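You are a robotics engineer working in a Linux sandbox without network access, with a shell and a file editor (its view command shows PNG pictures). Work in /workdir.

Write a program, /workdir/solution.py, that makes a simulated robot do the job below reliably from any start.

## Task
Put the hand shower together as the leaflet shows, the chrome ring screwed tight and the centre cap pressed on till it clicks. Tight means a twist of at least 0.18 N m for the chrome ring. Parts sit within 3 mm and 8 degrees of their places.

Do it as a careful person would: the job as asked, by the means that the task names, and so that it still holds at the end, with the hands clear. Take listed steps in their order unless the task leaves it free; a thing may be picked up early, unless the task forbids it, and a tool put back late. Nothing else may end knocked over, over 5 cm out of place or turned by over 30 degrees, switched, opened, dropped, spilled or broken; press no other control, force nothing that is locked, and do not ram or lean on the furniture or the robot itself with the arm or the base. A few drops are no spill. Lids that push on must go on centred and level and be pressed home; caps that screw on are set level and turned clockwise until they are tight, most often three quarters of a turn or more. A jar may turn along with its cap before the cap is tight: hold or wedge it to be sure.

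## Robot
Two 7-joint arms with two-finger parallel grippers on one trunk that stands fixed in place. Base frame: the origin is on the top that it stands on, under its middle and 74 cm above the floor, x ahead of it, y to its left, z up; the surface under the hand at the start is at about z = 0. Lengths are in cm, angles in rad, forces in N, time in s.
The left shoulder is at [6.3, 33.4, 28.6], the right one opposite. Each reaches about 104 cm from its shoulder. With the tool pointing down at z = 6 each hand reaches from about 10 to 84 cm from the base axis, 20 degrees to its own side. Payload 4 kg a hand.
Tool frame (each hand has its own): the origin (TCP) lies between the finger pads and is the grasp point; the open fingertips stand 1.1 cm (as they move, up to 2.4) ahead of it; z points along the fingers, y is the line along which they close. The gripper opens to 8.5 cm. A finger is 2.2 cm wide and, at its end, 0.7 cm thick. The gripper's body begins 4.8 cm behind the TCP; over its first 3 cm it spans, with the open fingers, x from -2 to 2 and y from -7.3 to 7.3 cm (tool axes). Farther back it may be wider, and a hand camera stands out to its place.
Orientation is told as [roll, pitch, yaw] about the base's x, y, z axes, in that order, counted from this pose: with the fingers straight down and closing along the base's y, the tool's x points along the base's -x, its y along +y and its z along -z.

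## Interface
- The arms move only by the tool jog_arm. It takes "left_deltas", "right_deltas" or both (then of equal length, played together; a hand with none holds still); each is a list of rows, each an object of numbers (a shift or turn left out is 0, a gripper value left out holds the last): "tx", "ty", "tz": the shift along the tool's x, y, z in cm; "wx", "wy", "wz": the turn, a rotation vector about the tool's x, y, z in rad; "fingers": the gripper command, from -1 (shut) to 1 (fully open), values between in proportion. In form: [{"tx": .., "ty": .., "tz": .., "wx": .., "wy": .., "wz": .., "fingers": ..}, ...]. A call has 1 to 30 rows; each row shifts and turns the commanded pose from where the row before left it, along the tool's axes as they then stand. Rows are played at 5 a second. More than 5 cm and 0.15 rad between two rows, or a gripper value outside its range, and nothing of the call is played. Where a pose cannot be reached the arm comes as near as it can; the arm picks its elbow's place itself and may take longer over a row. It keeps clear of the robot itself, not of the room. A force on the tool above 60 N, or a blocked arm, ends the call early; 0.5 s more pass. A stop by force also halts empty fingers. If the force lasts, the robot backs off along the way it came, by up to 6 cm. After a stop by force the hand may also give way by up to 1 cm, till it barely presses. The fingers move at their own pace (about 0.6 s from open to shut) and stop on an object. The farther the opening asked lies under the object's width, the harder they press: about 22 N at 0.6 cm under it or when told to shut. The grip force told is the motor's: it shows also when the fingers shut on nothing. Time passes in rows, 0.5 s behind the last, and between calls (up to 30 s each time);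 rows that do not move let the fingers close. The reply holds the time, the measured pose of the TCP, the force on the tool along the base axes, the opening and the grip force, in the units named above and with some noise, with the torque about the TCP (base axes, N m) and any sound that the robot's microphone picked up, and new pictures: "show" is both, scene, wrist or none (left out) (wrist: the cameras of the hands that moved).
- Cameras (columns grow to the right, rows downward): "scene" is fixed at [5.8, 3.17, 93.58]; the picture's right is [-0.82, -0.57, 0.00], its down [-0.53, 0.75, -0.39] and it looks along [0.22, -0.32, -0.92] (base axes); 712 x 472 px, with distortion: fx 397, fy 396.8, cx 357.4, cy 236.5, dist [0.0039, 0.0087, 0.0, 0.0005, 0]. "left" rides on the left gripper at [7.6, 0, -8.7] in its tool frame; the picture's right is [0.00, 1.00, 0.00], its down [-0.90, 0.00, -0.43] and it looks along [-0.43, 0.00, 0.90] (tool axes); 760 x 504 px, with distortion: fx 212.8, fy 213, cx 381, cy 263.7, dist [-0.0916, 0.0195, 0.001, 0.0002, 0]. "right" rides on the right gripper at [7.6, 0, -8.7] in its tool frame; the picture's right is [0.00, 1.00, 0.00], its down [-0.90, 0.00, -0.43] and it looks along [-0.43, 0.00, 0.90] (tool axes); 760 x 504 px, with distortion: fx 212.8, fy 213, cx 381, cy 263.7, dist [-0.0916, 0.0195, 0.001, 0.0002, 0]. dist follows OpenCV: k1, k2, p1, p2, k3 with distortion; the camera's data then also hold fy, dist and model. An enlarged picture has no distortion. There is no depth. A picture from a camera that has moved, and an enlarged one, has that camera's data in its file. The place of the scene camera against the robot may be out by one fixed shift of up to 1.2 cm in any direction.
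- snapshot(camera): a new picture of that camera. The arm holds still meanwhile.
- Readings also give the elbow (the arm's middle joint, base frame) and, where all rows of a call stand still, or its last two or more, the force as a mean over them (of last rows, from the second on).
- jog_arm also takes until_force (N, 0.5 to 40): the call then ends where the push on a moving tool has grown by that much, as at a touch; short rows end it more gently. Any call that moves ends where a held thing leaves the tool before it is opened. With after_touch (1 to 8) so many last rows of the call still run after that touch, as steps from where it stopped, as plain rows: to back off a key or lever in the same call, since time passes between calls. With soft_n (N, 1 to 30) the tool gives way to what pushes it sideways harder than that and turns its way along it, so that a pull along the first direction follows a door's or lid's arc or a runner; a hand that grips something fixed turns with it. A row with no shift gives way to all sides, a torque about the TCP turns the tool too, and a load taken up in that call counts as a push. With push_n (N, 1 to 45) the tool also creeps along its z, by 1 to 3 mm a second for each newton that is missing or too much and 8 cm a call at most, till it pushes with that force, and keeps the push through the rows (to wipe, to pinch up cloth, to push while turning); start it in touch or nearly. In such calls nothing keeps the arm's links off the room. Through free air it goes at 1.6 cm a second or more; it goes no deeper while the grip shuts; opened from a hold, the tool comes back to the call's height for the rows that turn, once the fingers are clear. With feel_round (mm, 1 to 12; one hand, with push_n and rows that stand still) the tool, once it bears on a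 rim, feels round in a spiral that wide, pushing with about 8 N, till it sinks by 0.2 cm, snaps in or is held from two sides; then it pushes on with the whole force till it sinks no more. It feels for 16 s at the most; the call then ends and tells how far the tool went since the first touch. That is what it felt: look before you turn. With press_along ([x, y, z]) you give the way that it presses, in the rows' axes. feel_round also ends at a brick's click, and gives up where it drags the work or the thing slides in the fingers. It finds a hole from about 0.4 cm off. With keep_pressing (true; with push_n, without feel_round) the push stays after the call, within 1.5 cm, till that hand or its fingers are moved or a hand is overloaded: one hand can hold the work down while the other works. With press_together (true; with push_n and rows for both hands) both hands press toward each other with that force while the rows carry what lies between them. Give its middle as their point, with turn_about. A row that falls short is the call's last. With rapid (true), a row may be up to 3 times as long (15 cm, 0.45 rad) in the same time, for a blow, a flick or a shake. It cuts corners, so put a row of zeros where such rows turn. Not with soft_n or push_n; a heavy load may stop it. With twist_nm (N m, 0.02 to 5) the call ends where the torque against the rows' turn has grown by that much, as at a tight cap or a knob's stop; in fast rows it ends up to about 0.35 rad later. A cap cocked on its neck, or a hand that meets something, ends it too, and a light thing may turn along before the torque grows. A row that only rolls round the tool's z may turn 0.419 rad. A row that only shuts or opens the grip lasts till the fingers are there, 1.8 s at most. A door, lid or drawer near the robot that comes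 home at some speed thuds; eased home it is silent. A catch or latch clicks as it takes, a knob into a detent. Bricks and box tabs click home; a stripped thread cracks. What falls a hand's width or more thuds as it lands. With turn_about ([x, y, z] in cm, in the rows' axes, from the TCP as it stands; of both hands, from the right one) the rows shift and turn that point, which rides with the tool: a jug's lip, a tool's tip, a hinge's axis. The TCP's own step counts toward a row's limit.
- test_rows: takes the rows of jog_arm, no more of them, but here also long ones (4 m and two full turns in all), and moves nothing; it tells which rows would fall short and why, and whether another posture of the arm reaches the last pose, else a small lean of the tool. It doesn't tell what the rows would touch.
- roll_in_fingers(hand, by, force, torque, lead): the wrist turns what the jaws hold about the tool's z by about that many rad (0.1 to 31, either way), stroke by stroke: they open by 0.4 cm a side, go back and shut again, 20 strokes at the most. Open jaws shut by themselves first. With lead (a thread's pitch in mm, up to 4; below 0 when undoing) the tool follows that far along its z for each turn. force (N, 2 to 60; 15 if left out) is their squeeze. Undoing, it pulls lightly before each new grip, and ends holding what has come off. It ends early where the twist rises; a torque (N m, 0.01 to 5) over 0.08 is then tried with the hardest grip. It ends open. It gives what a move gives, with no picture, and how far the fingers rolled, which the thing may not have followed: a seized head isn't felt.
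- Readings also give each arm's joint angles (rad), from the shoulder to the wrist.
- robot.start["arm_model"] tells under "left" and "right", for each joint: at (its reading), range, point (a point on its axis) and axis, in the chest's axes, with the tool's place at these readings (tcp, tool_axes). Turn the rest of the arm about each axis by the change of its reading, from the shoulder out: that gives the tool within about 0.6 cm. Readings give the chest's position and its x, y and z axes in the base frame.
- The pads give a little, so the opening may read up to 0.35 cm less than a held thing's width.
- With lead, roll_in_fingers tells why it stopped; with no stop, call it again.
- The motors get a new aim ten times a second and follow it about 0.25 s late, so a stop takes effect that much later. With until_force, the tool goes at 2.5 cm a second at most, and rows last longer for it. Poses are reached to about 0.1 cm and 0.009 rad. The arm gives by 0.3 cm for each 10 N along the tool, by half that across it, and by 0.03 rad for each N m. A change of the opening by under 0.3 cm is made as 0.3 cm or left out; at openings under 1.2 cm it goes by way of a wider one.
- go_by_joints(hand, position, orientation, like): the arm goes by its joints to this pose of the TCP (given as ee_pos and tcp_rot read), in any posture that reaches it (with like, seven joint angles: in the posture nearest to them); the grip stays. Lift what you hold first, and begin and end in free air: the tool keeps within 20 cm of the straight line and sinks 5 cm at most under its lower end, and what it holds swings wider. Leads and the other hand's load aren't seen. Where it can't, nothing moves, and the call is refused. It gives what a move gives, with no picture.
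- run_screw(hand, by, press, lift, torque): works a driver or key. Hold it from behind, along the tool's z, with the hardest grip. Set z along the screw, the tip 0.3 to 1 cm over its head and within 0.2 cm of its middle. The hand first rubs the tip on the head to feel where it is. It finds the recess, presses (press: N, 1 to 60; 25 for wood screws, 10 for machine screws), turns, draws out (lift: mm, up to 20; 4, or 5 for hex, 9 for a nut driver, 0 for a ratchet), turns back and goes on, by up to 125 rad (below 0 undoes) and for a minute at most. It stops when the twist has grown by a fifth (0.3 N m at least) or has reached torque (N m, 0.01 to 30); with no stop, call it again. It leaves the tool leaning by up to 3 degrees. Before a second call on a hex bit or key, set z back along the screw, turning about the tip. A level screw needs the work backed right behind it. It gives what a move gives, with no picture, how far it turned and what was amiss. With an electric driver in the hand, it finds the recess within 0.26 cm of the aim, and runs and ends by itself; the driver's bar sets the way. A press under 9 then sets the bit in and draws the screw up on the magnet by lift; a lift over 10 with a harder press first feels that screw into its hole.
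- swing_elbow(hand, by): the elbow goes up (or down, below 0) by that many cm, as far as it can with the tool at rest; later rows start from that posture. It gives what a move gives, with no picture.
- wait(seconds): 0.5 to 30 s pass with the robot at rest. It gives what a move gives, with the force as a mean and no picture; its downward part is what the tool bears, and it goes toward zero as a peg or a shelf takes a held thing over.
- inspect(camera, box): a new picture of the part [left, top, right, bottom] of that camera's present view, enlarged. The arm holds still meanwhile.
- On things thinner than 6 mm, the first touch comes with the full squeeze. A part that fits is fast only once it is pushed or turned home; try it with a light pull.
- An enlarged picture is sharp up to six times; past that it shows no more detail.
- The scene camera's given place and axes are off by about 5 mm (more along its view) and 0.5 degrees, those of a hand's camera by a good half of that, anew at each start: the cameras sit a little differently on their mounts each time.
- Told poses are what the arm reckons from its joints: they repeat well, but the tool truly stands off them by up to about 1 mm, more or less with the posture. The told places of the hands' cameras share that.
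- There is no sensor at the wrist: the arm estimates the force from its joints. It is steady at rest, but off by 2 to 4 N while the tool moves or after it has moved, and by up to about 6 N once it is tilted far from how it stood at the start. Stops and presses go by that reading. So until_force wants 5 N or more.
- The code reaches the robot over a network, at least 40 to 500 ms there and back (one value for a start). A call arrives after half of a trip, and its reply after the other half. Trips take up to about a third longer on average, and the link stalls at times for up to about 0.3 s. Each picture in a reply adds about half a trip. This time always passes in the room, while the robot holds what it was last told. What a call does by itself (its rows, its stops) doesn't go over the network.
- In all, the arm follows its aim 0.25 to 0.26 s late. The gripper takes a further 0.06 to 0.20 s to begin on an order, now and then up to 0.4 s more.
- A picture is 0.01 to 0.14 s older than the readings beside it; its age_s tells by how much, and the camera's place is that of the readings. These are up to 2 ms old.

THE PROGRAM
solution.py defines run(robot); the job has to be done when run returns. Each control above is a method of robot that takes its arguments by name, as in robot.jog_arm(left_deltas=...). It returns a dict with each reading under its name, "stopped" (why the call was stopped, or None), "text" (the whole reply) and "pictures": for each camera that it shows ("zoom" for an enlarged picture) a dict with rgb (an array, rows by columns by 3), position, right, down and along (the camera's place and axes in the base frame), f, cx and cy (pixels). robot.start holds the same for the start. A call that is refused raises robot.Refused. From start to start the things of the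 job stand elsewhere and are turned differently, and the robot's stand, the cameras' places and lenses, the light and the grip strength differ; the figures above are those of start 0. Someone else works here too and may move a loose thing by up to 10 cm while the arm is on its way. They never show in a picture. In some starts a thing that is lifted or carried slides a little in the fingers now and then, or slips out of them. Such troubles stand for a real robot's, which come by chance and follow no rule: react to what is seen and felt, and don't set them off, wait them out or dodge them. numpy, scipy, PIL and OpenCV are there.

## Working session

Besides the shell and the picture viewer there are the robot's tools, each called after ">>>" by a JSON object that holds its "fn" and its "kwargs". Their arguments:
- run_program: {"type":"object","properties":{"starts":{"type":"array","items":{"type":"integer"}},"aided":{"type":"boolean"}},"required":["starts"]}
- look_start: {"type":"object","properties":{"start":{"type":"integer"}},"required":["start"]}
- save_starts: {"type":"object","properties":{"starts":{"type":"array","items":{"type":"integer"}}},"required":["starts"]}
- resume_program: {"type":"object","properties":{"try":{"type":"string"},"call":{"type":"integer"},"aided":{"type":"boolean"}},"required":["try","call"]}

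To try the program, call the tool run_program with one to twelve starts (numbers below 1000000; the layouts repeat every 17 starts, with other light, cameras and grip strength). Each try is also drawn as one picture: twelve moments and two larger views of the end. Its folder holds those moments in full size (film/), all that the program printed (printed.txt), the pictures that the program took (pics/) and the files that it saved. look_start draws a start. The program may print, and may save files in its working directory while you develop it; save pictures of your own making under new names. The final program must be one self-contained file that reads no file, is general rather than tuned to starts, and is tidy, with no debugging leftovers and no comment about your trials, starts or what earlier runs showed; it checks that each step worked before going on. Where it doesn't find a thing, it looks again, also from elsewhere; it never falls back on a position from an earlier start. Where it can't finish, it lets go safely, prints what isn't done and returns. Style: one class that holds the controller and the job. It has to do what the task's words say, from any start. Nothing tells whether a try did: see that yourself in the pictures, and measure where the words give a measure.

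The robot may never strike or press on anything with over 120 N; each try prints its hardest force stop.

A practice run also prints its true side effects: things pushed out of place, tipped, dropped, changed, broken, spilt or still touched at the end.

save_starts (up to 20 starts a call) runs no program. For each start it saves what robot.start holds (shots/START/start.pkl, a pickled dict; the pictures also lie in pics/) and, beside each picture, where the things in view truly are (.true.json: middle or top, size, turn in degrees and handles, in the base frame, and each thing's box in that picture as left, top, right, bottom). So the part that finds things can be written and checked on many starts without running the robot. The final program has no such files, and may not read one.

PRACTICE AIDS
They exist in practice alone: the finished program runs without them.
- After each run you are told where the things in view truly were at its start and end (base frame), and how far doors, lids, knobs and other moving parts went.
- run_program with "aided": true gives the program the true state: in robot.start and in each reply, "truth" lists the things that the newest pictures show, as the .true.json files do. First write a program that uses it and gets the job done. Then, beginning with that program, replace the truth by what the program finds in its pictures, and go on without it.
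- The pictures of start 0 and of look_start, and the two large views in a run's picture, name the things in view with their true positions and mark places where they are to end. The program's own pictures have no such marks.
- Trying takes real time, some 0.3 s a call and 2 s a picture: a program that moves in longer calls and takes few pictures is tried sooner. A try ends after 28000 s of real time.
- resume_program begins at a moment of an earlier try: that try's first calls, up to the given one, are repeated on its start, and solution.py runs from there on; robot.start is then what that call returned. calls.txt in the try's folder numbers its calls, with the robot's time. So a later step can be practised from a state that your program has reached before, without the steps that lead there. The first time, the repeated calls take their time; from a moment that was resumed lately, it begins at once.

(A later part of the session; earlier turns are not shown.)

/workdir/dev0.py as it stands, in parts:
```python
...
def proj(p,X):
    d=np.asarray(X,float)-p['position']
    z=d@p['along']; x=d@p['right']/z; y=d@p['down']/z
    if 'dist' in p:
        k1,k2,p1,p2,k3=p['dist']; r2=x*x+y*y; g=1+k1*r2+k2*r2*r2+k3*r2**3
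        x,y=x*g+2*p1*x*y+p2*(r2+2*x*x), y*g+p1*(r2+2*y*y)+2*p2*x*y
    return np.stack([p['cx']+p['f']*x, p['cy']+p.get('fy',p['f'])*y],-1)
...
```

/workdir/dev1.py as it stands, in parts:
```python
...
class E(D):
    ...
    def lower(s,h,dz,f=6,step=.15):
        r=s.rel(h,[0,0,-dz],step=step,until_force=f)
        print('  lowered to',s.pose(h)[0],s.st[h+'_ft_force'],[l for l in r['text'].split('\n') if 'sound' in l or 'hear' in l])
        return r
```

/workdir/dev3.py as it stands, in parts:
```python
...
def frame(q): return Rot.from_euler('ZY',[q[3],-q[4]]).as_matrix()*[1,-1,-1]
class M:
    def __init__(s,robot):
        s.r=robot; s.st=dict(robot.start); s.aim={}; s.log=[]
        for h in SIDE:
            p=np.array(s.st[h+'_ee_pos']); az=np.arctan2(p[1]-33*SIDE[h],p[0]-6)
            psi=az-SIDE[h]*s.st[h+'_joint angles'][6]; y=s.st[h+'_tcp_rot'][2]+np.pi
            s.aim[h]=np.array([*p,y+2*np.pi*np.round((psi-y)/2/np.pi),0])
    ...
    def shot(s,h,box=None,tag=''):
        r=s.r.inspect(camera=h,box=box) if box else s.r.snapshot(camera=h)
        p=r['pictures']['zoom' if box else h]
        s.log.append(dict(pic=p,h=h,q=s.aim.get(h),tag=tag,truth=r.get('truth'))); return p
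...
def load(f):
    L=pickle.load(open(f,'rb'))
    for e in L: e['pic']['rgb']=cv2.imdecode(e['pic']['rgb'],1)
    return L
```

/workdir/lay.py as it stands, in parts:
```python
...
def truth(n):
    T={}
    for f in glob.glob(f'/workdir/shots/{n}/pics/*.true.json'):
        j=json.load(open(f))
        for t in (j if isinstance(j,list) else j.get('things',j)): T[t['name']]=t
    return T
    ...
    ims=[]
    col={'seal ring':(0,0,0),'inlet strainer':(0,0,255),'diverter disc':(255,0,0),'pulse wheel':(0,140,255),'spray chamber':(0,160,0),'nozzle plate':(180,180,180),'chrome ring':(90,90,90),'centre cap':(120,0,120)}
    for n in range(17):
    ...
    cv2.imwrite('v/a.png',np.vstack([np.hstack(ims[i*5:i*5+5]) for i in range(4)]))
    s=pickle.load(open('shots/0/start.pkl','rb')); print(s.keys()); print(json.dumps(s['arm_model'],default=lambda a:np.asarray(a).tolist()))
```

View /workdir/v/a.png

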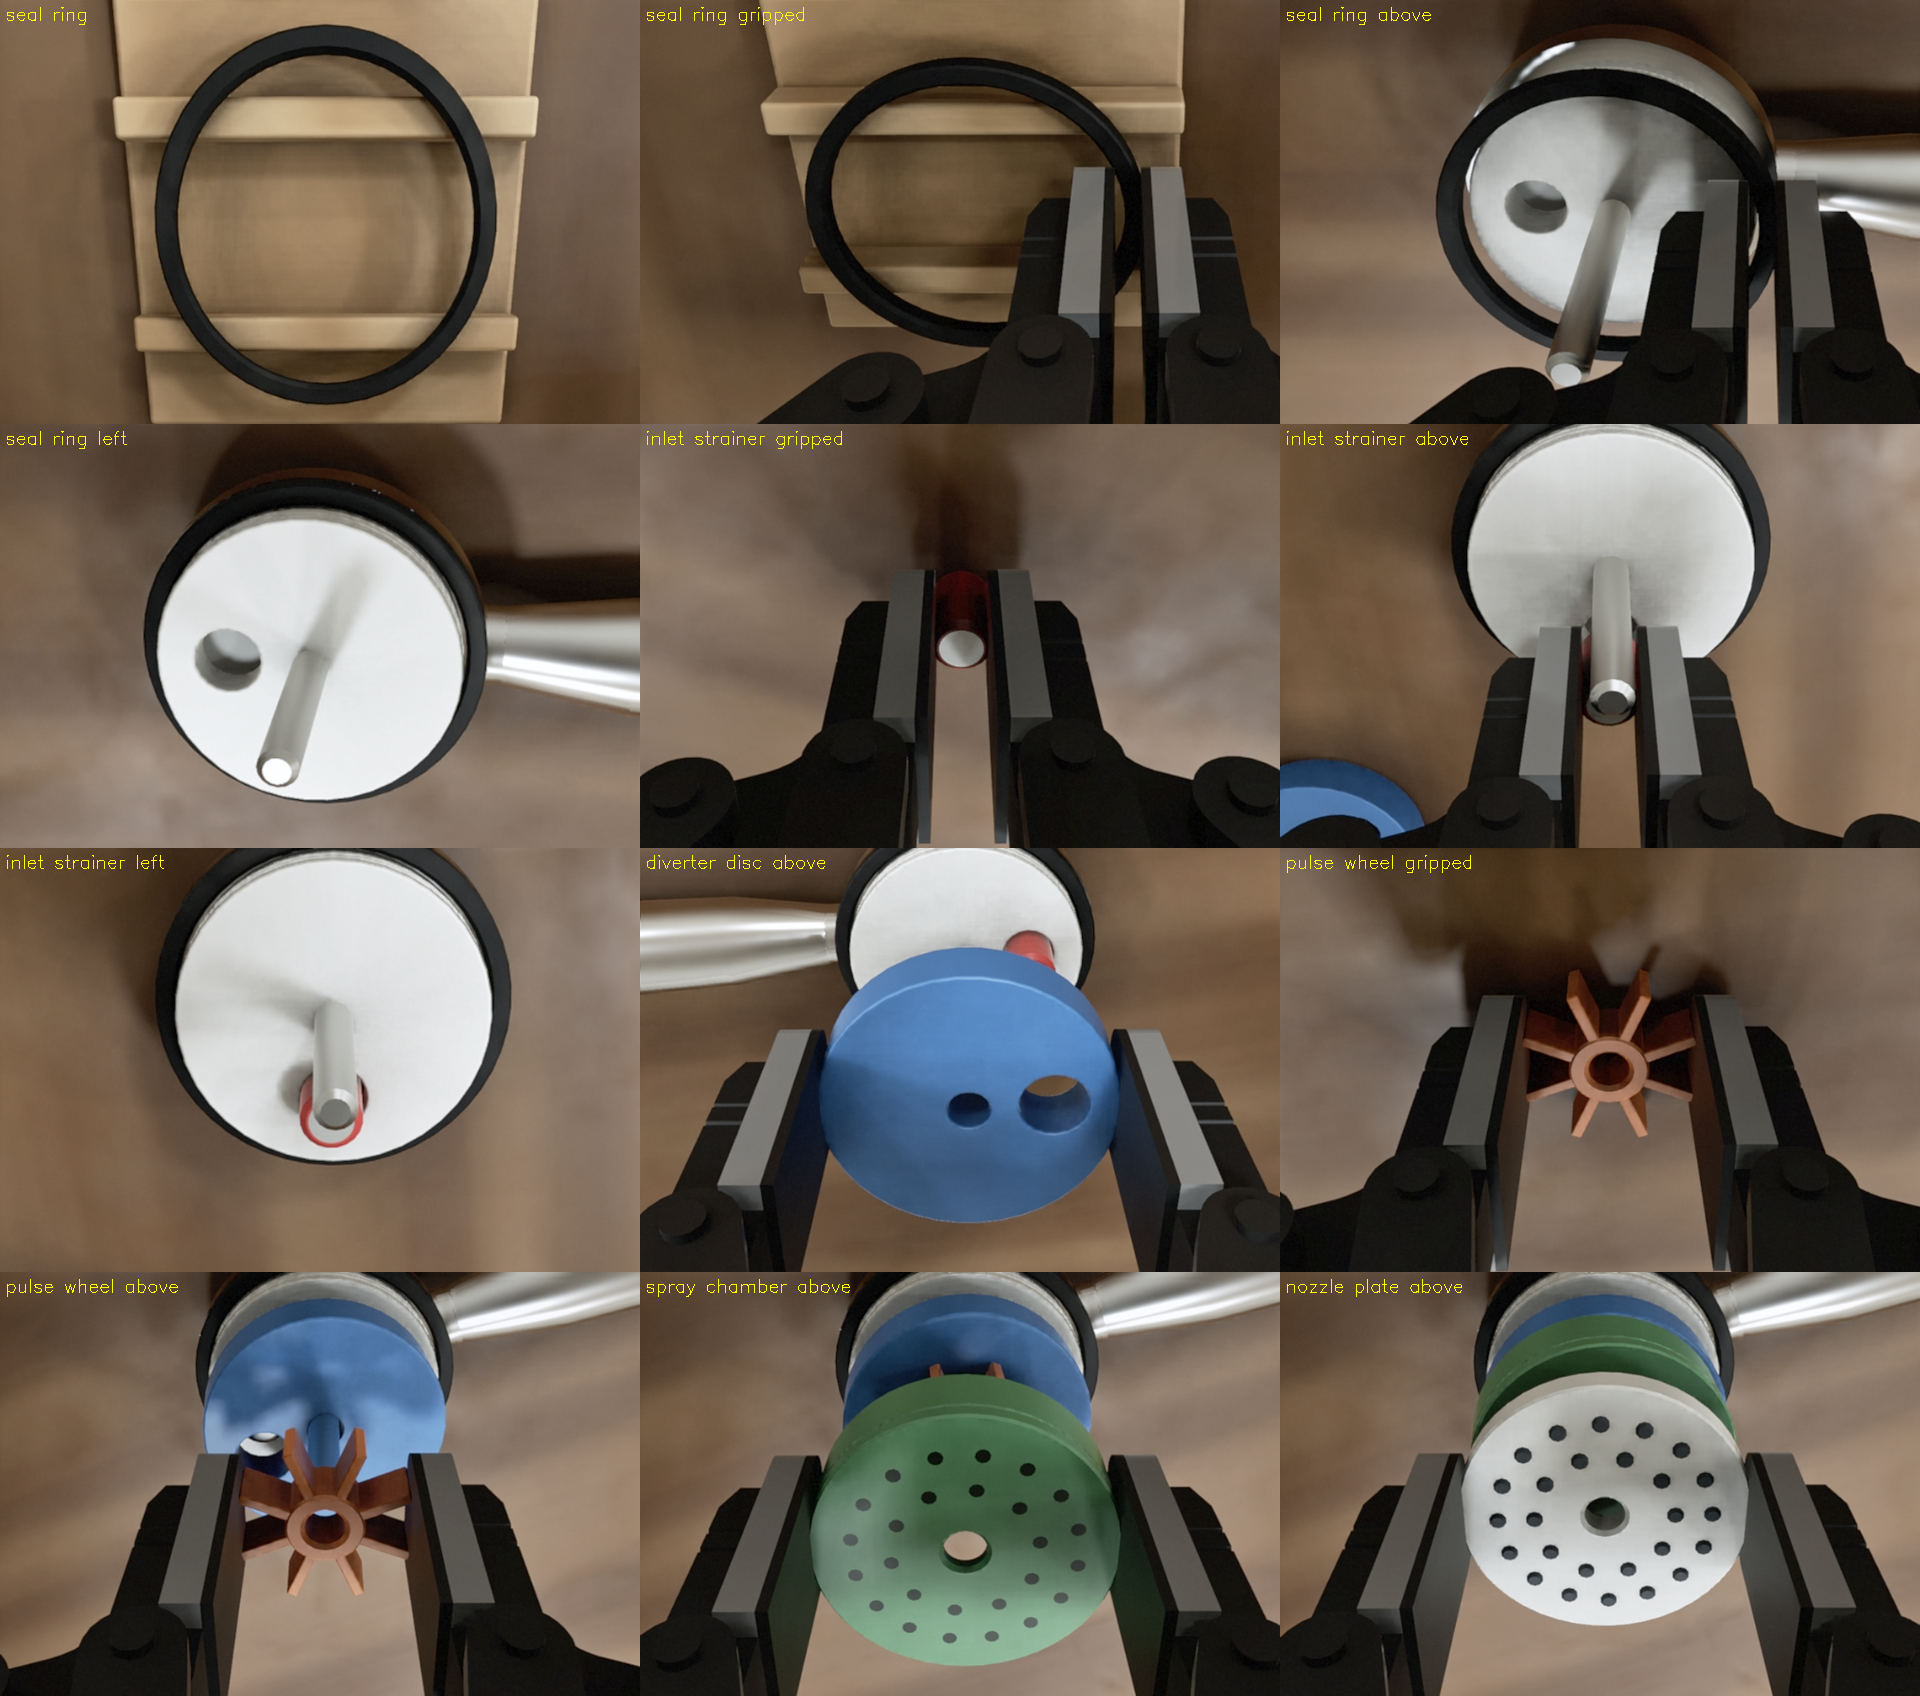

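```bash
cd /workdir && cat > main.py <<'EOF'
"""Puts a hand shower together with two arms.

Lengths are in cm and angles in rad, in the base frame.
A hand's pose is [x, y, z, heading, lean]: heading points from the TCP to the hand's camera as
seen from above, and lean tips the fingers from straight down toward that heading.
A part's place is [x, y, z, turn]: the middle of its top face, and the direction of its marks.
"""
from types import SimpleNamespace

import cv2
import numpy as np
from scipy.optimize import least_squares
from scipy.spatial.transform import Rotation

HANDLE, SEAL, STRAINER, DISC, WHEEL = 'handle', 'seal ring', 'inlet strainer', 'diverter disc', 'pulse wheel'
CHAMBER, PLATE, RING, CAP, HOLE = 'spray chamber', 'nozzle plate', 'chrome ring', 'centre cap', 'side hole'
STEPS = (SEAL, STRAINER, DISC, WHEEL, CHAMBER, PLATE, RING, CAP)


def describe(radius, height, colour, band, rims, marks=(), width=None, bite=0.1, entry=6.7, seat=0.0):
    """A part. Its top shows `colour` between the radii of `band`, and round edges at `rims`
    (radius, depth under the top). `marks` are circles of dark spots (distance, count, size).
    The fingers take it `width` apart and reach down to `bite` over its bottom. Going on, its
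    bottom meets the head at the height `entry` and comes to rest at `seat`."""
    return SimpleNamespace(radius=radius, height=height, colour=colour, band=band, rims=rims, marks=marks,
                           width=width or 2 * radius, bite=bite, entry=entry, seat=seat)


POST_TOP, HOLE_OFFSET, RACK_TOP = 6.7, 1.35, 1.1
SIDE_HOLE = ((HOLE_OFFSET, 1, 0.5),)
NOZZLES = ((1.15, 10, 0.1), (1.75, 16, 0.1))
PARTS = {
    HANDLE: describe(2.5, 3.0, 'white', (0.6, 2.3), [(2.5, 0)], SIDE_HOLE, width=2.4, bite=0.4),
    SEAL: describe(2.88, 0.2, 'dark', (2.6, 2.85), [(2.89, 0), (2.55, 0)], width=0.52, bite=0.04, entry=3.0, seat=2.0),
    STRAINER: describe(0.5, 1.65, 'red', (0, 0.6), [(0.363, 0), (0.5, 0.1)], bite=0.85, entry=3.0, seat=2.32),
    DISC: describe(2.385, 1.0, 'blue', (0.5, 2.2), [(2.385, 0), (0.33, 0)], SIDE_HOLE, seat=3.0),
    WHEEL: describe(1.5, 0.9, 'orange', (0, 1.4), [(0.65, 0), (0.39, 0)], ((1.15, 8, 0.2),), width=2.85, seat=4.0),
    CHAMBER: describe(2.385, 1.3, 'green', (0.5, 2.2), [(2.385, 0), (0.4, 0)], NOZZLES, seat=4.0),
    PLATE: describe(2.39, 0.4, 'white', (0.5, 2.2), [(2.39, 0), (0.4, 0)], NOZZLES, width=4.7, bite=0.04, seat=5.3),
    RING: describe(2.88, 3.7, 'dark', (0, 1.9), [(2.07, 0), (2.87, 0.08)], bite=1.5, entry=5.8, seat=2.85),
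    CAP: describe(0.79, 1.2, 'dark', (0, 0.75), [(0.68, 0), (0.79, 0.11), (0.79, 1.2)], bite=0.4, seat=6.0),
    HOLE: describe(0.55, 0.0, 'dark', (0, 0.5), [(0.55, 0)]),
}
LEAFLET_HALF_WIDTH, LEAFLET_HEIGHT, LEAFLET_DEPTH, LEAFLET_SLOPE = 21.0, 26.5, 19.3, np.radians(60)
SURVEY_SPOTS = ((46, 0), (20, 0), (75, 0), (28, -44), (28, 40), (58, -34), (58, 34))

OTHER = {'left': 'right', 'right': 'left'}
SIDE = {'left': 1, 'right': -1}
UPPER_ARM, FOREARM, WRIST_TO_TCP, OPEN = 42.1, 31.4, 30.9, 8.5
CLEAR_VIEW = (150, 0, 602, 300)  # the part of a hand camera's picture that the fingers leave free
TIGHT_NM = 0.45


def unit(angle):
    return np.stack([np.cos(angle), np.sin(angle), np.zeros(np.shape(angle))], -1)


def wrap(angle, period=2 * np.pi):
    return (angle + period / 2) % period - period / 2


def bearing(vector):
    return np.arctan2(vector[..., 1], vector[..., 0])


def length(vector):
    return np.linalg.norm(vector, axis=-1)


def grid(*axes):
    return np.stack(np.meshgrid(*axes, indexing='ij'), -1).reshape(-1, len(axes)).astype(float)


def raised(poses, by):
    return poses + np.array([0, 0, by, 0, 0])


def tool_axes(poses):
    """The tool's x, y and z as columns."""
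    ahead, up = unit(poses[..., 3]), np.array([0, 0, 1.0])
    cos, sin = np.cos(poses[..., 4:5]), np.sin(poses[..., 4:5])
    return np.stack([ahead * cos + up * sin, np.cross(ahead, up), ahead * sin - up * cos], -1)


def fingertip(opening):
    """How far the fingertips stand ahead of the TCP."""
    return np.sqrt(5.715 ** 2 - (opening / 2 - 0.49) ** 2) - 3.23


def risk(clearance):
    return 10 * np.exp(-1.5 * np.maximum(clearance, -2)) + 200 * np.maximum(-2 - clearance, 0)


class ShowerAssembly:
    def __init__(self, robot):
        self.robot = robot
        self.state = dict(robot.start)
        self.random = np.random.default_rng(0)
        self.shoulder, self.aim, self.commanded, self.mount = {}, {}, {}, {}
        self.camera_error = {}
        self.held = dict.fromkeys(SIDE)
        self.place = {}
        self.done = []
        self.leaflet = self.wall = None
        self.rack = []
        for hand, side in SIDE.items():
            joints = robot.start['arm_model'][hand]['point']
            self.shoulder[hand] = np.array([*joints[0][:2], joints[1][2]]) + robot.start['chest position']
            position, axes = self.commanded[hand] = self.measured(hand)
            heading = bearing(position - self.shoulder[hand]) - side * self.state[hand + '_joint angles'][6]
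            self.aim[hand] = np.array([*position, heading + wrap(bearing(axes[:, 0]) - heading), 0])
            camera = self.view(robot.start['pictures'][hand])
            self.mount[hand] = (camera.position - position) @ axes, axes.T @ camera.axes

    # ------------------------------------------------------------------ moving

    def measured(self, hand):
        axes = Rotation.from_euler('xyz', self.state[hand + '_tcp_rot']).as_matrix() * [-1, 1, -1]
        return np.array(self.state[hand + '_ee_pos'], float), axes

    def jog(self, hand, rows, **options):
        reply = self.robot.jog_arm(**{hand + '_deltas': rows}, **options)
        self.state.update(reply)
        return reply

    def set_fingers(self, hand, opening):
        self.jog(hand, [{'fingers': float(np.clip(2 * opening / OPEN - 1, -1, 1))}])
        return self.state[hand + '_width']

    def resync(self, hand, turned=False):
        """Takes up the measured pose after a call that left the planned one."""
        position, axes = self.measured(hand)
        self.commanded[hand] = position, axes if turned else self.commanded[hand][1]
        heading = self.aim[hand][3] + turned * wrap(bearing(axes[:, 0]) - self.aim[hand][3])
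        self.aim[hand] = np.array([*position, heading, self.aim[hand][4]])

    @staticmethod
    def between(corners, step=4.0, turn=0.13):
        """Poses along straight lines through the corners, with a pause at each corner."""
        poses = []
        for a, b in zip(corners, corners[1:]):
            count = int(np.ceil(max(length((b - a)[:3]) / step, length((b - a)[3:]) / turn)))
            if count:
                poses += [*np.linspace(a, b, count + 1)[1:], b]
        return np.array(poses or corners[-1:])

    def follow(self, hand, poses, **options):
        """Plays the poses as rows. Returns why the robot stopped early, if it did."""
        for first in range(0, len(poses), 30):
            rows = []
            for pose in poses[first:first + 30]:
                position, axes = self.commanded[hand]
                self.aim[hand], self.commanded[hand] = pose, (pose[:3], tool_axes(pose))
                row = [*(pose[:3] - position) @ axes, *Rotation.from_matrix(axes.T @ tool_axes(pose)).as_rotvec()]
                rows.append(dict(zip(('tx', 'ty', 'tz', 'wx', 'wy', 'wz'), map(float, row))))
            stopped = self.jog(hand, rows, **options)['stopped']
            if stopped:
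                self.resync(hand, turned='until_force' not in options)
                return stopped
        return None

    def move(self, hand, *corners):
        """Goes through free air and checks that the hand has arrived."""
        stopped = self.follow(hand, self.between([self.aim[hand], *corners]))
        position, axes = self.measured(hand)
        miss = length(position - corners[-1][:3])
        twist = Rotation.from_matrix(axes.T @ tool_axes(corners[-1])).magnitude()
        if stopped or miss > 1.0 or twist > 0.1:
            raise RuntimeError(f'the {hand} hand did not get where it was sent ({stopped or f"{miss:.1f} cm short"})')
        if miss > 0.2 or twist > 0.014:
            self.resync(hand, turned=twist > 0.014)

    def settle(self, hand, pose, within=0.045):
        """Goes to the pose and takes out what the arm's slack leaves over."""
        for _ in range(5):
            self.move(hand, pose)
            miss = pose[:3] - self.measured(hand)[0]
            if length(miss[:2]) < within and abs(miss[2]) < 1.5 * within:
                return
            self.commanded[hand] = pose[:3] - 0.8 * miss, self.commanded[hand][1]

    def lower(self, hand, to, step=0.15):
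        """Goes straight down to that height or to a touch. Returns the height reached."""
        goal = raised(self.aim[hand], to - self.aim[hand][2])
        self.follow(hand, self.between([self.aim[hand], goal], step), until_force=6)
        return self.measured(hand)[0][2]

    def lift(self, hand, by):
        self.move(hand, raised(self.aim[hand], by))

    # ---------------------------------------------------------------- planning

    def unwound(self, hand, poses):
        """The same poses with headings inside the wrist's range."""
        poses = np.array(poses, float)
        middle = bearing(poses[..., :3] - self.shoulder[hand])
        poses[..., 3] = middle + wrap(poses[..., 3] - middle)
        return poses

    def body(self, hand, poses, opening=None):
        """Balls (centres, radii) that cover the hand, its load and the arm with its elbow up,
        and how far the joints are from their ends, as a length."""
        opening = self.state[hand + '_width'] if opening is None else opening
        half, tip = opening / 2, fingertip(opening)
        finger = [(0.55, half + 0.35, tip - 0.5, 0.55), (-0.55, half + 0.35, tip - 0.5, 0.55),
                  (0, half + 0.6, tip - 2, 1.2), (0, half + 1.3, tip - 4, 1.6), (0, half / 2 + 3.1, -5, 2.1),
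                  (0, 4.6, -7.5, 2.2)]
        balls = [(x, side * y, z, r) for x, y, z, r in finger for side in (1, -1)]
        balls += self.held[hand].balls if self.held[hand] else []
        balls += [(0, 0, -8.5, 3.9), (8, 0, -10, 3), (0, 0, -13, 4.6), (5, 0, -19, 4.5), (0, 0, -19, 4.8),
                  (0, 0, -25, 5), (0, 0, -WRIST_TO_TCP, 5.5)]
        balls, axes = np.array(balls), tool_axes(poses)
        centres = poses[:, None, :3] + balls[:, :3] @ axes.transpose(0, 2, 1)

        shoulder, wrist, along = self.shoulder[hand], centres[:, -1], axes[..., 2]
        span = length(wrist - shoulder)
        out = (wrist - shoulder) / span[:, None]
        across = unit(bearing(out) + np.pi / 2)
        bend = np.arccos(np.clip((UPPER_ARM ** 2 + span ** 2 - FOREARM ** 2) / (2 * UPPER_ARM * span), -1, 1))[:, None]
        elbow = shoulder + UPPER_ARM * (out * np.cos(bend) + np.cross(out, across) * np.sin(bend))
        forearm = (wrist - elbow) / length(wrist - elbow)[:, None]
        hinge = np.cross(forearm, along)
        roll = poses[:, 3] - bearing(out)
        roll += wrap(np.arctan2((axes[..., 0] * hinge).sum(1), -(axes[..., 1] * hinge).sum(1)) - roll)
        slack = np.min([2 * (72.9 - span), span - 24.8, 12 * (2.9 - abs(roll)), 15 * ((hinge * across).sum(1) - 0.2),
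                        15 * (2.0 - np.arccos(np.clip((forearm * along).sum(1), -1, 1)))], 0)

        links = [wrist + (elbow - wrist) * part for part in (0.25, 0.5, 0.75, 1)]
        links += [elbow + (shoulder - elbow) * part for part in (0.2, 0.4, 0.6)]
        radii = np.append(balls[:, 3], (5, 5, 5.5, 7, 6, 5.5, 5.5))
        return np.concatenate([centres, np.stack(links, 1)], 1), radii, slack

    def outline(self, name, place=None):
        """Upright cylinders (x, y, radius, top) that cover a part."""
        x, y, z, turn = self.place[name] if place is None else place
        if name != HANDLE:
            return [(x, y, PARTS[name].radius + 0.2, z + 0.2)]
        shaft = [(x - far * np.cos(turn), y - far * np.sin(turn), 1.8, 3.3) for far in np.arange(4, 19, 2)]
        return [(x, y, 3.1, z + 0.3), (x, y, 0.8, POST_TOP + 0.6), *shaft]

    def obstacles(self, skip=()):
        fixed = [(0, 0, 4.8, 10), (-4, 0, 3, 30), (-9, 0, 4, 100)]
        fixed += [(*shoulder[:2], 5, shoulder[2] + 4) for shoulder in self.shoulder.values()]
        fixed += [] if {SEAL, PLATE} & set(skip) else [(x, y, 4.2, RACK_TOP - 0.3) for x, y in self.rack]
        return np.array(fixed + [c for name in self.place if name not in skip for c in self.outline(name)])

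    def room_distance(self, points):
        """How far points are from the leaflet and from the wall."""
        foot, away = self.leaflet
        behind = (points - foot) @ unit(away)
        beside = abs((points - foot) @ unit(away + np.pi / 2)) - LEAFLET_HALF_WIDTH
        over = np.max([points[..., 2] * np.cos(LEAFLET_SLOPE) - behind * np.sin(LEAFLET_SLOPE),
                       points[..., 2] - LEAFLET_HEIGHT, behind - LEAFLET_DEPTH], 0)
        leaflet = np.where((beside > 0) & (over > 0), np.hypot(beside, over), np.maximum(beside, over))
        return np.minimum(leaflet, self.wall[0] - points @ unit(self.wall[1]))

    def clearance(self, hand, poses, opening=None, skip=(), other=None):
        """The least room that the arm has at each pose. `other` is a body of the other arm."""
        centres, radii, slack = self.body(hand, poses, opening)
        cylinders = self.obstacles(skip)
        beside = length(centres[..., None, :2] - cylinders[:, :2]) - cylinders[:, 2]
        over = centres[..., None, 2] - cylinders[:, 3]
        things = np.hypot(np.maximum(beside, 0), np.maximum(over, 0)) + np.minimum(np.maximum(beside, over), 0)
        gaps = np.minimum(things.min(2), self.room_distance(centres) - 1.0)
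        gaps = np.where(radii > 2.95, np.minimum(gaps, centres[..., 2] + 0.5), gaps)
        least = np.minimum(slack, (gaps - radii).min(1))
        return least if other is None else np.minimum(least, self.apart((centres, radii), other).min(1))

    @staticmethod
    def apart(one, other):
        """The room between two arms, for each pose of the one and each pose of the other."""
        gaps = [(length(one[0][:, :, None] - centres) - one[1][:, None] - other[1]).min((1, 2)) for centres in other[0]]
        return np.array(gaps).T - 1.0

    def route(self, hand, goal, other=None):
        """The corners of the safest of a few ways to the goal."""
        start, shoulder = self.aim[hand], self.shoulder[hand]
        middle = unit((bearing(start[:3] - shoulder) + bearing(goal[:3] - shoulder)) / 2)
        ways = [[goal]]
        for height in {start[2], goal[2], 13, 20, 33}:
            up, over = raised(start, height - start[2]), raised(goal, height - goal[2])
            if height >= min(start[2], goal[2]):
                vias = [np.array([*(shoulder + far * middle)[:2], *(up + over)[2:] / 2]) for far in (33, 45, 58)]
                ways += [[up, over, goal]] + [[up, via, over, goal] for via in vias]
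        costs = []
        for way in ways:
            poses = self.between([start, *way], 2.5, 0.2)
            room = self.clearance(hand, poses, other=other)
            costs.append((risk(room - 1).sum() + 0.3 * len(poses), min(room.min() - min(room[0], room[-1], 0), 0)))
        best = min(range(len(ways)), key=lambda index: costs[index][0])
        return ways[best], costs[best][1] > -1.0

    def travel(self, hand, goal, then=()):
        """Takes the hand to the goal. An idle other arm steps out of that way and off the poses `then`."""
        other = OTHER[hand]
        if not self.held[other]:
            poses = self.between([self.aim[hand], *self.route(hand, goal)[0], *then], 7, 0.6)
            needed = self.body(hand, poses)
            if self.apart(needed, self.body(other, self.aim[other][None])).min() < 2:
                self.park(other, needed)
        self.cross(hand, goal)

    def cross(self, hand, goal):
        way, free = self.route(hand, goal, self.body(OTHER[hand], self.aim[OTHER[hand]][None]))
        if not free:
            raise RuntimeError(f'no free way for the {hand} hand')
        self.move(hand, *way)

    def park(self, hand, keep_off):
        choices = grid(np.arange(-0.6, 1.7, 0.25), (30, 40), (22, 34), (-1.5, 0, 1.5))
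        azimuth = SIDE[hand] * choices[:, 0]
        spots = self.shoulder[hand] + choices[:, 1:2] * unit(azimuth)
        poses = np.column_stack([spots[:, :2], choices[:, 2], azimuth + choices[:, 3], 0 * azimuth])
        cost = risk((self.clearance(hand, poses, other=keep_off) - 2) / 2) + 2 * abs(choices[:, 0] - 0.2)
        cost += 0.05 * (choices[:, 1] - choices[:, 2]) + 0.2 * abs(poses[:, 3] - self.aim[hand][3])
        self.cross(hand, poses[cost.argmin()])

    # ------------------------------------------------------------------ seeing

    @staticmethod
    def view(picture):
        return SimpleNamespace(rgb=picture['rgb'], position=np.array(picture['position'], float),
                               axes=np.column_stack([picture['right'], picture['down'], picture['along']]),
                               focal=np.array([picture['f'], picture.get('fy', picture['f'])]),
                               middle=np.array([picture['cx'], picture['cy']]), dist=picture.get('dist', [0] * 5))

    @staticmethod
    def corrected(view, error):
        return SimpleNamespace(**{**vars(view), 'position': view.position + view.axes @ error[:3],
                                  'axes': view.axes @ Rotation.from_rotvec(error[3:6]).as_matrix()})

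    @staticmethod
    def project(view, points):
        """Pixels of points; far outside the picture for those the camera faces away from."""
        rays = (points - view.position) @ view.axes
        flat = rays[..., :2] / np.maximum(rays[..., 2:], 1e-3)
        square = (flat ** 2).sum(-1, keepdims=True)
        bent = flat * (1 + view.dist[0] * square + view.dist[1] * square ** 2)
        return np.where(square < 9, view.middle + view.focal * bent, -1e4)

    @staticmethod
    def unproject(view, pixels, height):
        """The points at that height behind pixels of an enlarged picture."""
        rays = np.append((pixels - view.middle) / view.focal, np.ones_like(pixels[..., :1]), -1) @ view.axes.T
        return view.position + rays * ((height - view.position[2]) / rays[..., 2])[..., None]

    def sample(self, view, image, points, border=cv2.BORDER_REPLICATE):
        pixels = self.project(view, points).astype(np.float32)
        return cv2.remap(image, pixels[..., 0], pixels[..., 1], cv2.INTER_LINEAR, borderMode=border)

    def from_above(self, view, image, middle, half, cell, border=cv2.BORDER_REPLICATE):
        """The level plane through `middle` as a map with rows along x, and the points of that map."""
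        steps = np.arange(-round(half / cell), round(half / cell) + 1) * cell
        points = (grid(steps, steps, [0]) + middle[:3]).reshape(len(steps), len(steps), 3)
        blur = 0.4 * cell * view.focal[0] / length(middle[:3] - view.position)
        return self.sample(view, cv2.GaussianBlur(image, None, max(blur, 0.7)), points, border), points

    @staticmethod
    def colours(rgb):
        """Masks of the colours that tell the parts, the leaflet and the table apart."""
        rgb = rgb.astype(np.float32) + 4
        light, red, yellow = np.log(rgb.mean(-1)), np.log(rgb[..., 0] / rgb[..., 1]), np.log(rgb[..., 1] / rgb[..., 2])
        wood = (red > 0.1) & (yellow > 0.05) & (red + yellow > 0.28) & (light > 3.2)
        table_light, table_red = (np.median(tone[wood]) if wood.any() else 9 for tone in (light, red))
        return {'wood': wood,
                'white': (abs(red) + abs(yellow) < 0.24) & (light > 4.75),
                'dark': (light < table_light - 0.9) | (light < table_light + 0.2) & (red + yellow < table_red),
                'blue': (red < -0.08) & (yellow < -0.08),
                'green': (red < -0.1) & (yellow > 0.08),
                'red': red - yellow > 0.35,
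                'orange': (red > table_red + 0.13) & (yellow > 0.2) & (light > table_light - 0.3)}

    def shoot(self, hand, box):
        view = self.view(self.robot.inspect(camera=hand, box=[int(side) for side in box])['pictures']['zoom'])
        return self.corrected(view, self.camera_error.get(hand, np.zeros(6)))

    def close_up(self, hand, point, radius):
        """An enlarged picture of all that lies within the radius of a point."""
        position, axes = self.measured(hand)
        camera = self.view(self.robot.start['pictures'][hand])
        camera.position, camera.axes = position + axes @ self.mount[hand][0], axes @ self.mount[hand][1]
        pixels = self.project(camera, point[:3] + radius * unit(np.arange(12) * np.pi / 6))
        size = np.array(camera.rgb.shape[1::-1])
        half = np.minimum(np.maximum(np.ptp(pixels, axis=0) / 2 + 4, size / 12), size / 2)
        middle = np.clip((pixels.max(0) + pixels.min(0)) / 2, half, size - half)
        return self.shoot(hand, [*middle - half, *middle + half])

    @staticmethod
    def rim_points(view, part, middle):
        """Points on a part's round edges from the middle of its top, and the way across each edge."""
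        points, normals = [], []
        for radius, depth in part.rims:
            across = unit(np.linspace(0, 2 * np.pi, int(40 + 25 * radius), endpoint=False))
            if depth > 0.5:
                across = across[across @ unit(bearing(view.position - middle[:3])) > 0.3]
            points.append(radius * across - [0, 0, depth])
            normals.append(across)
        return np.concatenate(points), np.concatenate(normals)

    def match(self, view, image, part, guess, search):
        """Where within `search` of the guess edges run most like the part's rims, and how well (0 to 1)."""
        offsets, normals = self.rim_points(view, part, guess)
        offsets = self.unproject(view, self.project(view, guess + offsets), guess[2]) - guess
        cell = max(0.02, (search + part.radius) / 130, 0.7 * length(guess - view.position) / view.focal[0])
        margin = int(abs(offsets).max() / cell) + 2
        flat, points = self.from_above(view, image, guess, search + margin * cell, cell)
        slope_x, slope_y = np.gradient(cv2.GaussianBlur(flat, None, 1.2), axis=(0, 1))
        field = ((slope_x + 1j * slope_y) ** 2).sum(2)
        field /= abs(field) + 0.02 ** 2
        stencil = np.zeros((2 * margin + 1,) * 2, np.complex64)
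        np.add.at(stencil, tuple(np.rint(offsets[:, :2] / cell).astype(int).T + margin), np.exp(2j * bearing(normals)))
        score = sum(cv2.matchTemplate(np.float32(half(field)), np.float32(half(stencil)), cv2.TM_CCORR)
                    for half in (np.real, np.imag)) / len(offsets)
        row, column = np.unravel_index(score.argmax(), score.shape)
        return points[row + margin, column + margin], score[row, column]

    def refine(self, view, image, part, middle, free_height):
        """Fits the part's rims to the edges next to them."""
        image = cv2.GaussianBlur(image, None, 1.0)
        pixel = length(middle - view.position) / view.focal[0]
        offsets, normals = self.rim_points(view, part, middle)
        for window in (0.06 + 1.5 * pixel, 0.03 + 1.5 * pixel):
            steps = np.linspace(-window, window, 41)
            lines = (middle + offsets)[:, None] + normals[:, None] * steps[:, None]
            slope = length(np.gradient(cv2.GaussianBlur(self.sample(view, image, lines), (9, 1), 0), axis=1))
            peak, strength = slope.argmax(1), slope.max(1) * pixel / (steps[1] - steps[0])
            weight = np.minimum(strength / 0.04, 1) * (peak > 2) * (peak < 38)
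            edges = self.project(view, lines[np.arange(len(lines)), peak])

            def misfit(centre):
                flat = self.unproject(view, edges, centre[2] + offsets[:, 2]) - centre
                off = weight * (length(flat[:, :2]) - length(offsets[:, :2]))
                return np.append(off, (centre[2] - middle[2]) * (0.01 if free_height else 100))

            middle = least_squares(misfit, middle, loss='soft_l1', f_scale=pixel / 2).x
        return middle

    def marks_turn(self, view, image, part, middle):
        """Which way the part's dark spots point, and how much darker they are than the rest."""
        turns = np.radians(np.arange(360.0))
        darkness, scale = np.zeros(360), view.focal[0] / length(middle - view.position)
        for distance, count, size in part.marks:
            soft = cv2.GaussianBlur(image.mean(2), None, max(0.5 * size * scale, 0.5))
            circle = self.sample(view, soft, middle + distance * unit(turns[None]))[0]
            for spot in range(count):
                darkness += (np.median(circle) - np.roll(circle, -round(360 * spot / count))) / count / len(part.marks)
        return turns[darkness.argmax()], darkness.max()

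    def measure(self, view, name, guess, search, heights=None):
        """The place of a part near the guess, or None. With several heights to try, its height is fitted too."""
        part, image = PARTS[name], np.log(view.rgb.astype(np.float32) + 12)
        pixel = self.project(view, guess[:3])
        tries = [self.match(view, image, part, self.unproject(view, pixel, z), search) for z in heights or [guess[2]]]
        middle, score = max(tries, key=lambda found: found[1])
        if score < 0.4:
            return None
        middle = self.refine(view, image, part, middle, heights is not None and len(heights) > 2)
        turn, contrast = self.marks_turn(view, image, part, middle) if part.marks else (0, 1)
        return np.append(middle, turn) if contrast > 0.12 else None

    def shows_colour(self, view, name, place):
        """The share of a part's top that has its colour."""
        part = PARTS[name]
        points = place[:3] + np.linspace(*part.band, 8)[:, None, None] * unit(np.arange(48) * np.pi / 24)
        return self.sample(view, np.float32(self.colours(view.rgb)[part.colour]), points).mean()

    def hidden_by_leaflet(self, view, points):
        sight = points[..., None, :] + (view.position - points[..., None, :]) * np.linspace(0, 1, 30)[:, None]
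        return self.room_distance(sight).min(-1) < 0.5

    def candidates(self, view, name, height, count=3):
        """Spots on the table that have a part's colour in about its shape, best first."""
        part, cell = PARTS[name], 0.125
        masks = self.colours(cv2.GaussianBlur(view.rgb, None, 0.8))
        middle = self.unproject(view, np.array(view.rgb.shape[1::-1]) / 2, height)
        flat, points = self.from_above(view, np.float32(np.dstack([masks[part.colour], masks['wood']])), middle,
                                       0.9 * length(middle - view.position), cell, cv2.BORDER_CONSTANT)

        def share(layer, inner, outer):
            steps = np.arange(-int(outer / cell), int(outer / cell) + 1) * cell
            far = np.hypot(steps, steps[:, None])
            ring = np.float32((far >= inner) & (far <= outer))
            return cv2.filter2D(flat[..., layer], -1, ring / ring.sum())

        score = share(0, *part.band) - 1.5 * share(0, part.radius + 0.5, part.radius + 1.2)
        score *= share(1, part.radius + 1, part.radius + 3) > 0.4
        found = []
        for _ in range(4 * count):
            point = points[np.unravel_index(score.argmax(), score.shape)]
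            if score.max() < 0.15 or len(found) == count:
                break
            score[length(points - point) < part.radius + 1.5] = 0
            taken = [length(point[:2] - place[:2]) < PARTS[known].radius for known, place in self.place.items()]
            if not any(taken) and not self.hidden_by_leaflet(view, point):
                found.append(point)
        return found

    def head_top(self):
        """The widest part on top of the head so far, and the height of its face."""
        name = ([HANDLE] + [name for name in self.done if name in (DISC, CHAMBER, PLATE, RING)])[-1]
        return name, PARTS[name].seat + PARTS[name].height - 0.45 * (name == RING)

    def looks_like(self, name):
        """The part whose shape stands for this one, and the heights its top may be at."""
        if name == HANDLE:
            top, height = self.head_top()
            return top, [height]
        return name, [PARTS[name].height + RACK_TOP] * (name in (SEAL, PLATE)) + [PARTS[name].height]

    def shaft_turn(self, view, head):
        """The handle's turn, from the pale stripe that its chrome shaft makes."""
        turns = np.radians(np.arange(360.0))[:, None, None]
        points = (head[:3] * [1, 1, 0] + [0, 0, 2] - np.arange(4, 17.5, 0.5)[:, None] * unit(turns)
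                  + np.arange(-2.4, 2.5, 0.3)[:, None, None] * unit(turns + np.pi / 2)[:, None].swapaxes(1, 2)[:, 0])
        return turns, points

    def scan(self, hand, names):
        """Looks for parts in what the hand's camera sees from where it is."""
        view = self.shoot(hand, CLEAR_VIEW)
        for name in names:
            shape, heights = self.looks_like(name)
            for guess in self.candidates(view, shape, heights[0]):
                close = self.close_up(hand, guess, PARTS[shape].radius + 2)
                place = self.measure(close, shape, guess, 1.5, heights)
                if place is not None and self.shows_colour(close, shape, place) > 0.2:
                    self.place[name] = place
                    break

    def overlook(self, spot, distance=38):
        """Brings a free hand's camera to look at a spot on the table, and returns that hand."""
        choices = []
        for hand in [hand for hand in SIDE if not self.held[hand]]:
            poses = np.pad(grid(np.arange(12) * np.pi / 6, (0, 0.3, 0.6)), ((0, 0), (3, 0)))
            axes = tool_axes(poses)
            poses[:, :3] = [*spot[:2], 0] - axes @ (self.mount[hand][0] + distance * np.array([-0.09, 0, 1]))
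            poses = self.unwound(hand, poses)
            cost = risk(self.clearance(hand, poses, OPEN) - 1) + 5 * poses[:, 4] + self.random.random(len(poses))
            cost += 0.03 * length((poses - self.aim[hand])[:, :3]) + 0.5 * abs(poses[:, 3] - self.aim[hand][3])
            choices.append((cost.min(), hand, poses[cost.argmin()]))
        _, hand, pose = min(choices, key=lambda choice: choice[0])
        self.travel(hand, pose)
        if self.state[hand + '_width'] < OPEN - 0.5:
            self.set_fingers(hand, OPEN)
        return hand

    def find(self, names, near=()):
        """Looks for parts around the spots `near`, then all over the table, twice."""
        for name in names:
            self.place.pop(name, None)
        spots = [spot for spot in SURVEY_SPOTS if np.append(spot, 0) @ unit(self.wall[1]) < self.wall[0] - 12]
        for spot in [*near, *spots, *near, *spots]:
            self.scan(self.overlook(spot), [name for name in names if name not in self.place])
            if all(name in self.place for name in names):
                return
        raise RuntimeError('not found: ' + ', '.join(name for name in names if name not in self.place))

    def map_room(self, views):
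        """Finds the leaflet and the wall, both as pale against the wooden table. Returns whether it did."""
        cell, reach, levels = 0.5, 110, (0, 3, 6, 9, 12)
        maps = []
        for view in views:
            masks = self.colours(cv2.GaussianBlur(view.rgb, None, 1.0))
            image = np.float32(np.dstack([masks['white'], masks['wood']]))
            maps.append([self.from_above(view, image, np.array([0, 0, z]), reach, cell, cv2.BORDER_CONSTANT)[0]
                         for z in levels])
        maps = np.array(maps)

        def contrast(level, pale, wood):
            cells = [np.rint((np.clip(p[..., :2], -reach, reach) + reach) / cell).astype(int) for p in (pale, wood)]
            pairs = [maps[:, level, c[..., 0], c[..., 1], layer] for layer, c in enumerate(cells)]
            return (pairs[0] * pairs[1]).sum(0).mean(-1)

        def leaflet_score(poses, gap):
            foot, back, side = poses[:, None] * [1, 1, 0], unit(poses[:, 2:]), unit(poses[:, 2:] + np.pi / 2)
            bottom = foot + np.linspace(-1, 1, 14)[:, None] * (LEAFLET_HALF_WIDTH - gap) * side
            score = 4 * contrast(0, bottom + gap * back, bottom - gap * back)
            outward = np.array([[1], [-1]]) * side
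            for level, z in list(enumerate(levels))[1:]:
                edge = foot + z / np.tan(LEAFLET_SLOPE) * back + LEAFLET_HALF_WIDTH * outward
                score += contrast(level, edge - gap * outward, edge + gap * outward)
            return score / 8

        poses = grid(np.arange(20, 80, 2.0), np.arange(-50, 51, 2.0), np.arange(-2.1, 2.11, 0.1))
        best = poses[leaflet_score(poses, 2.5).argmax()]
        poses = best + grid(np.arange(-3, 3.1, 0.3), np.arange(-3, 3.1, 0.3), np.arange(-0.12, 0.121, 0.02))
        score = leaflet_score(poses, 1.5) + leaflet_score(poses, 0.6)
        x, y, away = poses[score.argmax()]
        self.leaflet = np.array([x, y, 0]), away

        walls = grid(np.arange(LEAFLET_DEPTH, 40, 1.0), away + np.arange(-0.36, 0.37, 0.02))
        back, side = unit(walls[:, 1:]), unit(walls[:, 1:] + np.pi / 2)
        line = self.leaflet[0] + walls[:, :1, None] * back + np.arange(-80, 81, 2.0)[:, None] * side
        behind, facing = walls[contrast(0, line + 4 * back, line - 1.5 * back).argmax()]
        self.wall = self.leaflet[0] @ unit(facing) + behind, facing
        return score.max()

    def survey(self):
        """Finds the leaflet, the wall and all parts."""
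        views = [self.view(picture) for picture in self.robot.start['pictures'].values()]
        for hand in SIDE:
            self.lift(hand, max(35 - self.aim[hand][2], 0.1))
            views.append(self.view(self.robot.snapshot(camera=hand)['pictures'][hand]))
        self.map_room(views)
        self.find([DISC, CHAMBER, PLATE, HANDLE, RING, SEAL, WHEEL, STRAINER, CAP])
        self.rack = [self.place[name][:2] for name in (SEAL, PLATE) if self.place[name][2] > RACK_TOP]
EOF
cat > t_room.py <<'EOF'
import pickle,numpy as np,time,sys
from types import SimpleNamespace as NS
from main import *
from lay import truth
for n in range(34):
    s=pickle.load(open(f'shots/{n}/start.pkl','rb')); A=ShowerAssembly(NS(start=s)); t0=time.time()
    sc=A.map_room([A.view(p) for p in s['pictures'].values()])
    t=truth(n)['leaflet']; aw=np.radians(t['yaw']+90); foot=np.array(t['centre'])*[1,1,0]-9.65*unit(aw); e=A.leaflet[0]-foot
    print(n,round(sc,2),'err back %.1f side %.1f ang %.1f'%(e@unit(aw),e@unit(aw+np.pi/2),np.degrees(wrap(A.leaflet[1]-aw))),'wall %.1f %.0f'%(A.wall[0],np.degrees(A.wall[1])),'%.1fs'%(time.time()-t0))
EOF
python t_room.py
```

```text
0 4.42 err back -0.4 side 0.1 ang -2.0 wall 73.1 0 0.6s
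1 3.98 err back -0.4 side -0.0 ang 0.0 wall 81.3 -1 0.4s
2 3.67 err back 0.5 side -0.0 ang 0.9 wall 37.8 -89 0.4s
3 4.01 err back 0.7 side 0.1 ang 0.7 wall 63.2 46 0.4s
4 4.63 err back -0.5 side -0.2 ang -1.0 wall 71.8 -1 0.4s
5 4.05 err back 0.2 side -0.3 ang -0.0 wall 34.5 95 0.5s
6 3.74 err back -0.5 side 0.3 ang 0.1 wall 49.5 88 0.4s
7 3.92 err back -0.2 side 1.0 ang -1.6 wall 48.7 88 0.4s
8 3.94 err back -0.2 side 0.1 ang -0.3 wall 50.8 52 0.4s
9 3.04 err back 0.1 side -0.7 ang 0.1 wall 61.6 44 0.4s
10 3.74 err back -0.5 side -0.1 ang 0.5 wall 60.8 45 0.4s
11 4.03 err back -0.4 side 0.3 ang -0.9 wall 71.0 1 0.4s
12 4.12 err back 0.3 side -1.4 ang 2.6 wall 46.2 -91 0.4s
13 3.33 err back 0.3 side -0.1 ang 1.7 wall 51.0 -85 0.4s
14 4.14 err back -0.5 side -0.4 ang -0.0 wall 59.2 45 0.4s
15 4.05 err back -0.2 side 0.0 ang -0.6 wall 56.4 84 0.4s
16 4.56 err back 0.4 side 0.6 ang -0.2 wall 66.8 0 0.4s
17 3.35 err back -0.4 side 0.1 ang -0.9 wall 73.2 0 0.4s
18 4.35 err back 0.2 side -0.6 ang 0.0 wall 82.6 0 0.4s
19 3.62 err back -0.1 side 0.2 ang -0.2 wall 44.1 -86 0.4s
20 4.4 err back -0.5 side 0.5 ang -1.6 wall 61.4 44 0.4s
21 4.52 err back -0.2 side 0.2 ang 0.1 wall 72.6 0 0.4s
22 3.55 err back -0.1 side 0.9 ang -3.5 wall 40.1 92 0.4s
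23 3.79 err back -0.0 side 1.2 ang 0.1 wall 48.0 89 0.4s
24 4.9 err back 0.1 side 0.3 ang -0.5 wall 49.0 88 0.4s
25 4.13 err back -0.2 side 0.1 ang -1.5 wall 61.7 44 0.4s
26 3.77 err back -0.0 side -0.5 ang 0.1 wall 62.1 45 0.5s
27 3.6 err back -0.1 side -0.3 ang 0.5 wall 60.1 47 0.4s
28 4.84 err back -0.1 side 0.2 ang -0.9 wall 72.6 0 0.4s
29 4.3 err back -0.0 side -0.8 ang 1.5 wall 48.2 -89 0.4s
30 3.64 err back 0.1 side 0.3 ang 0.5 wall 45.5 -94 0.4s
31 3.61 err back 0.0 side -0.4 ang -0.0 wall 56.6 49 0.4s
32 4.75 err back 0.1 side -0.6 ang 0.5 wall 39.0 95 0.4s
33 4.54 err back -0.0 side -0.2 ang -0.2 wall 66.6 1 0.4s
```

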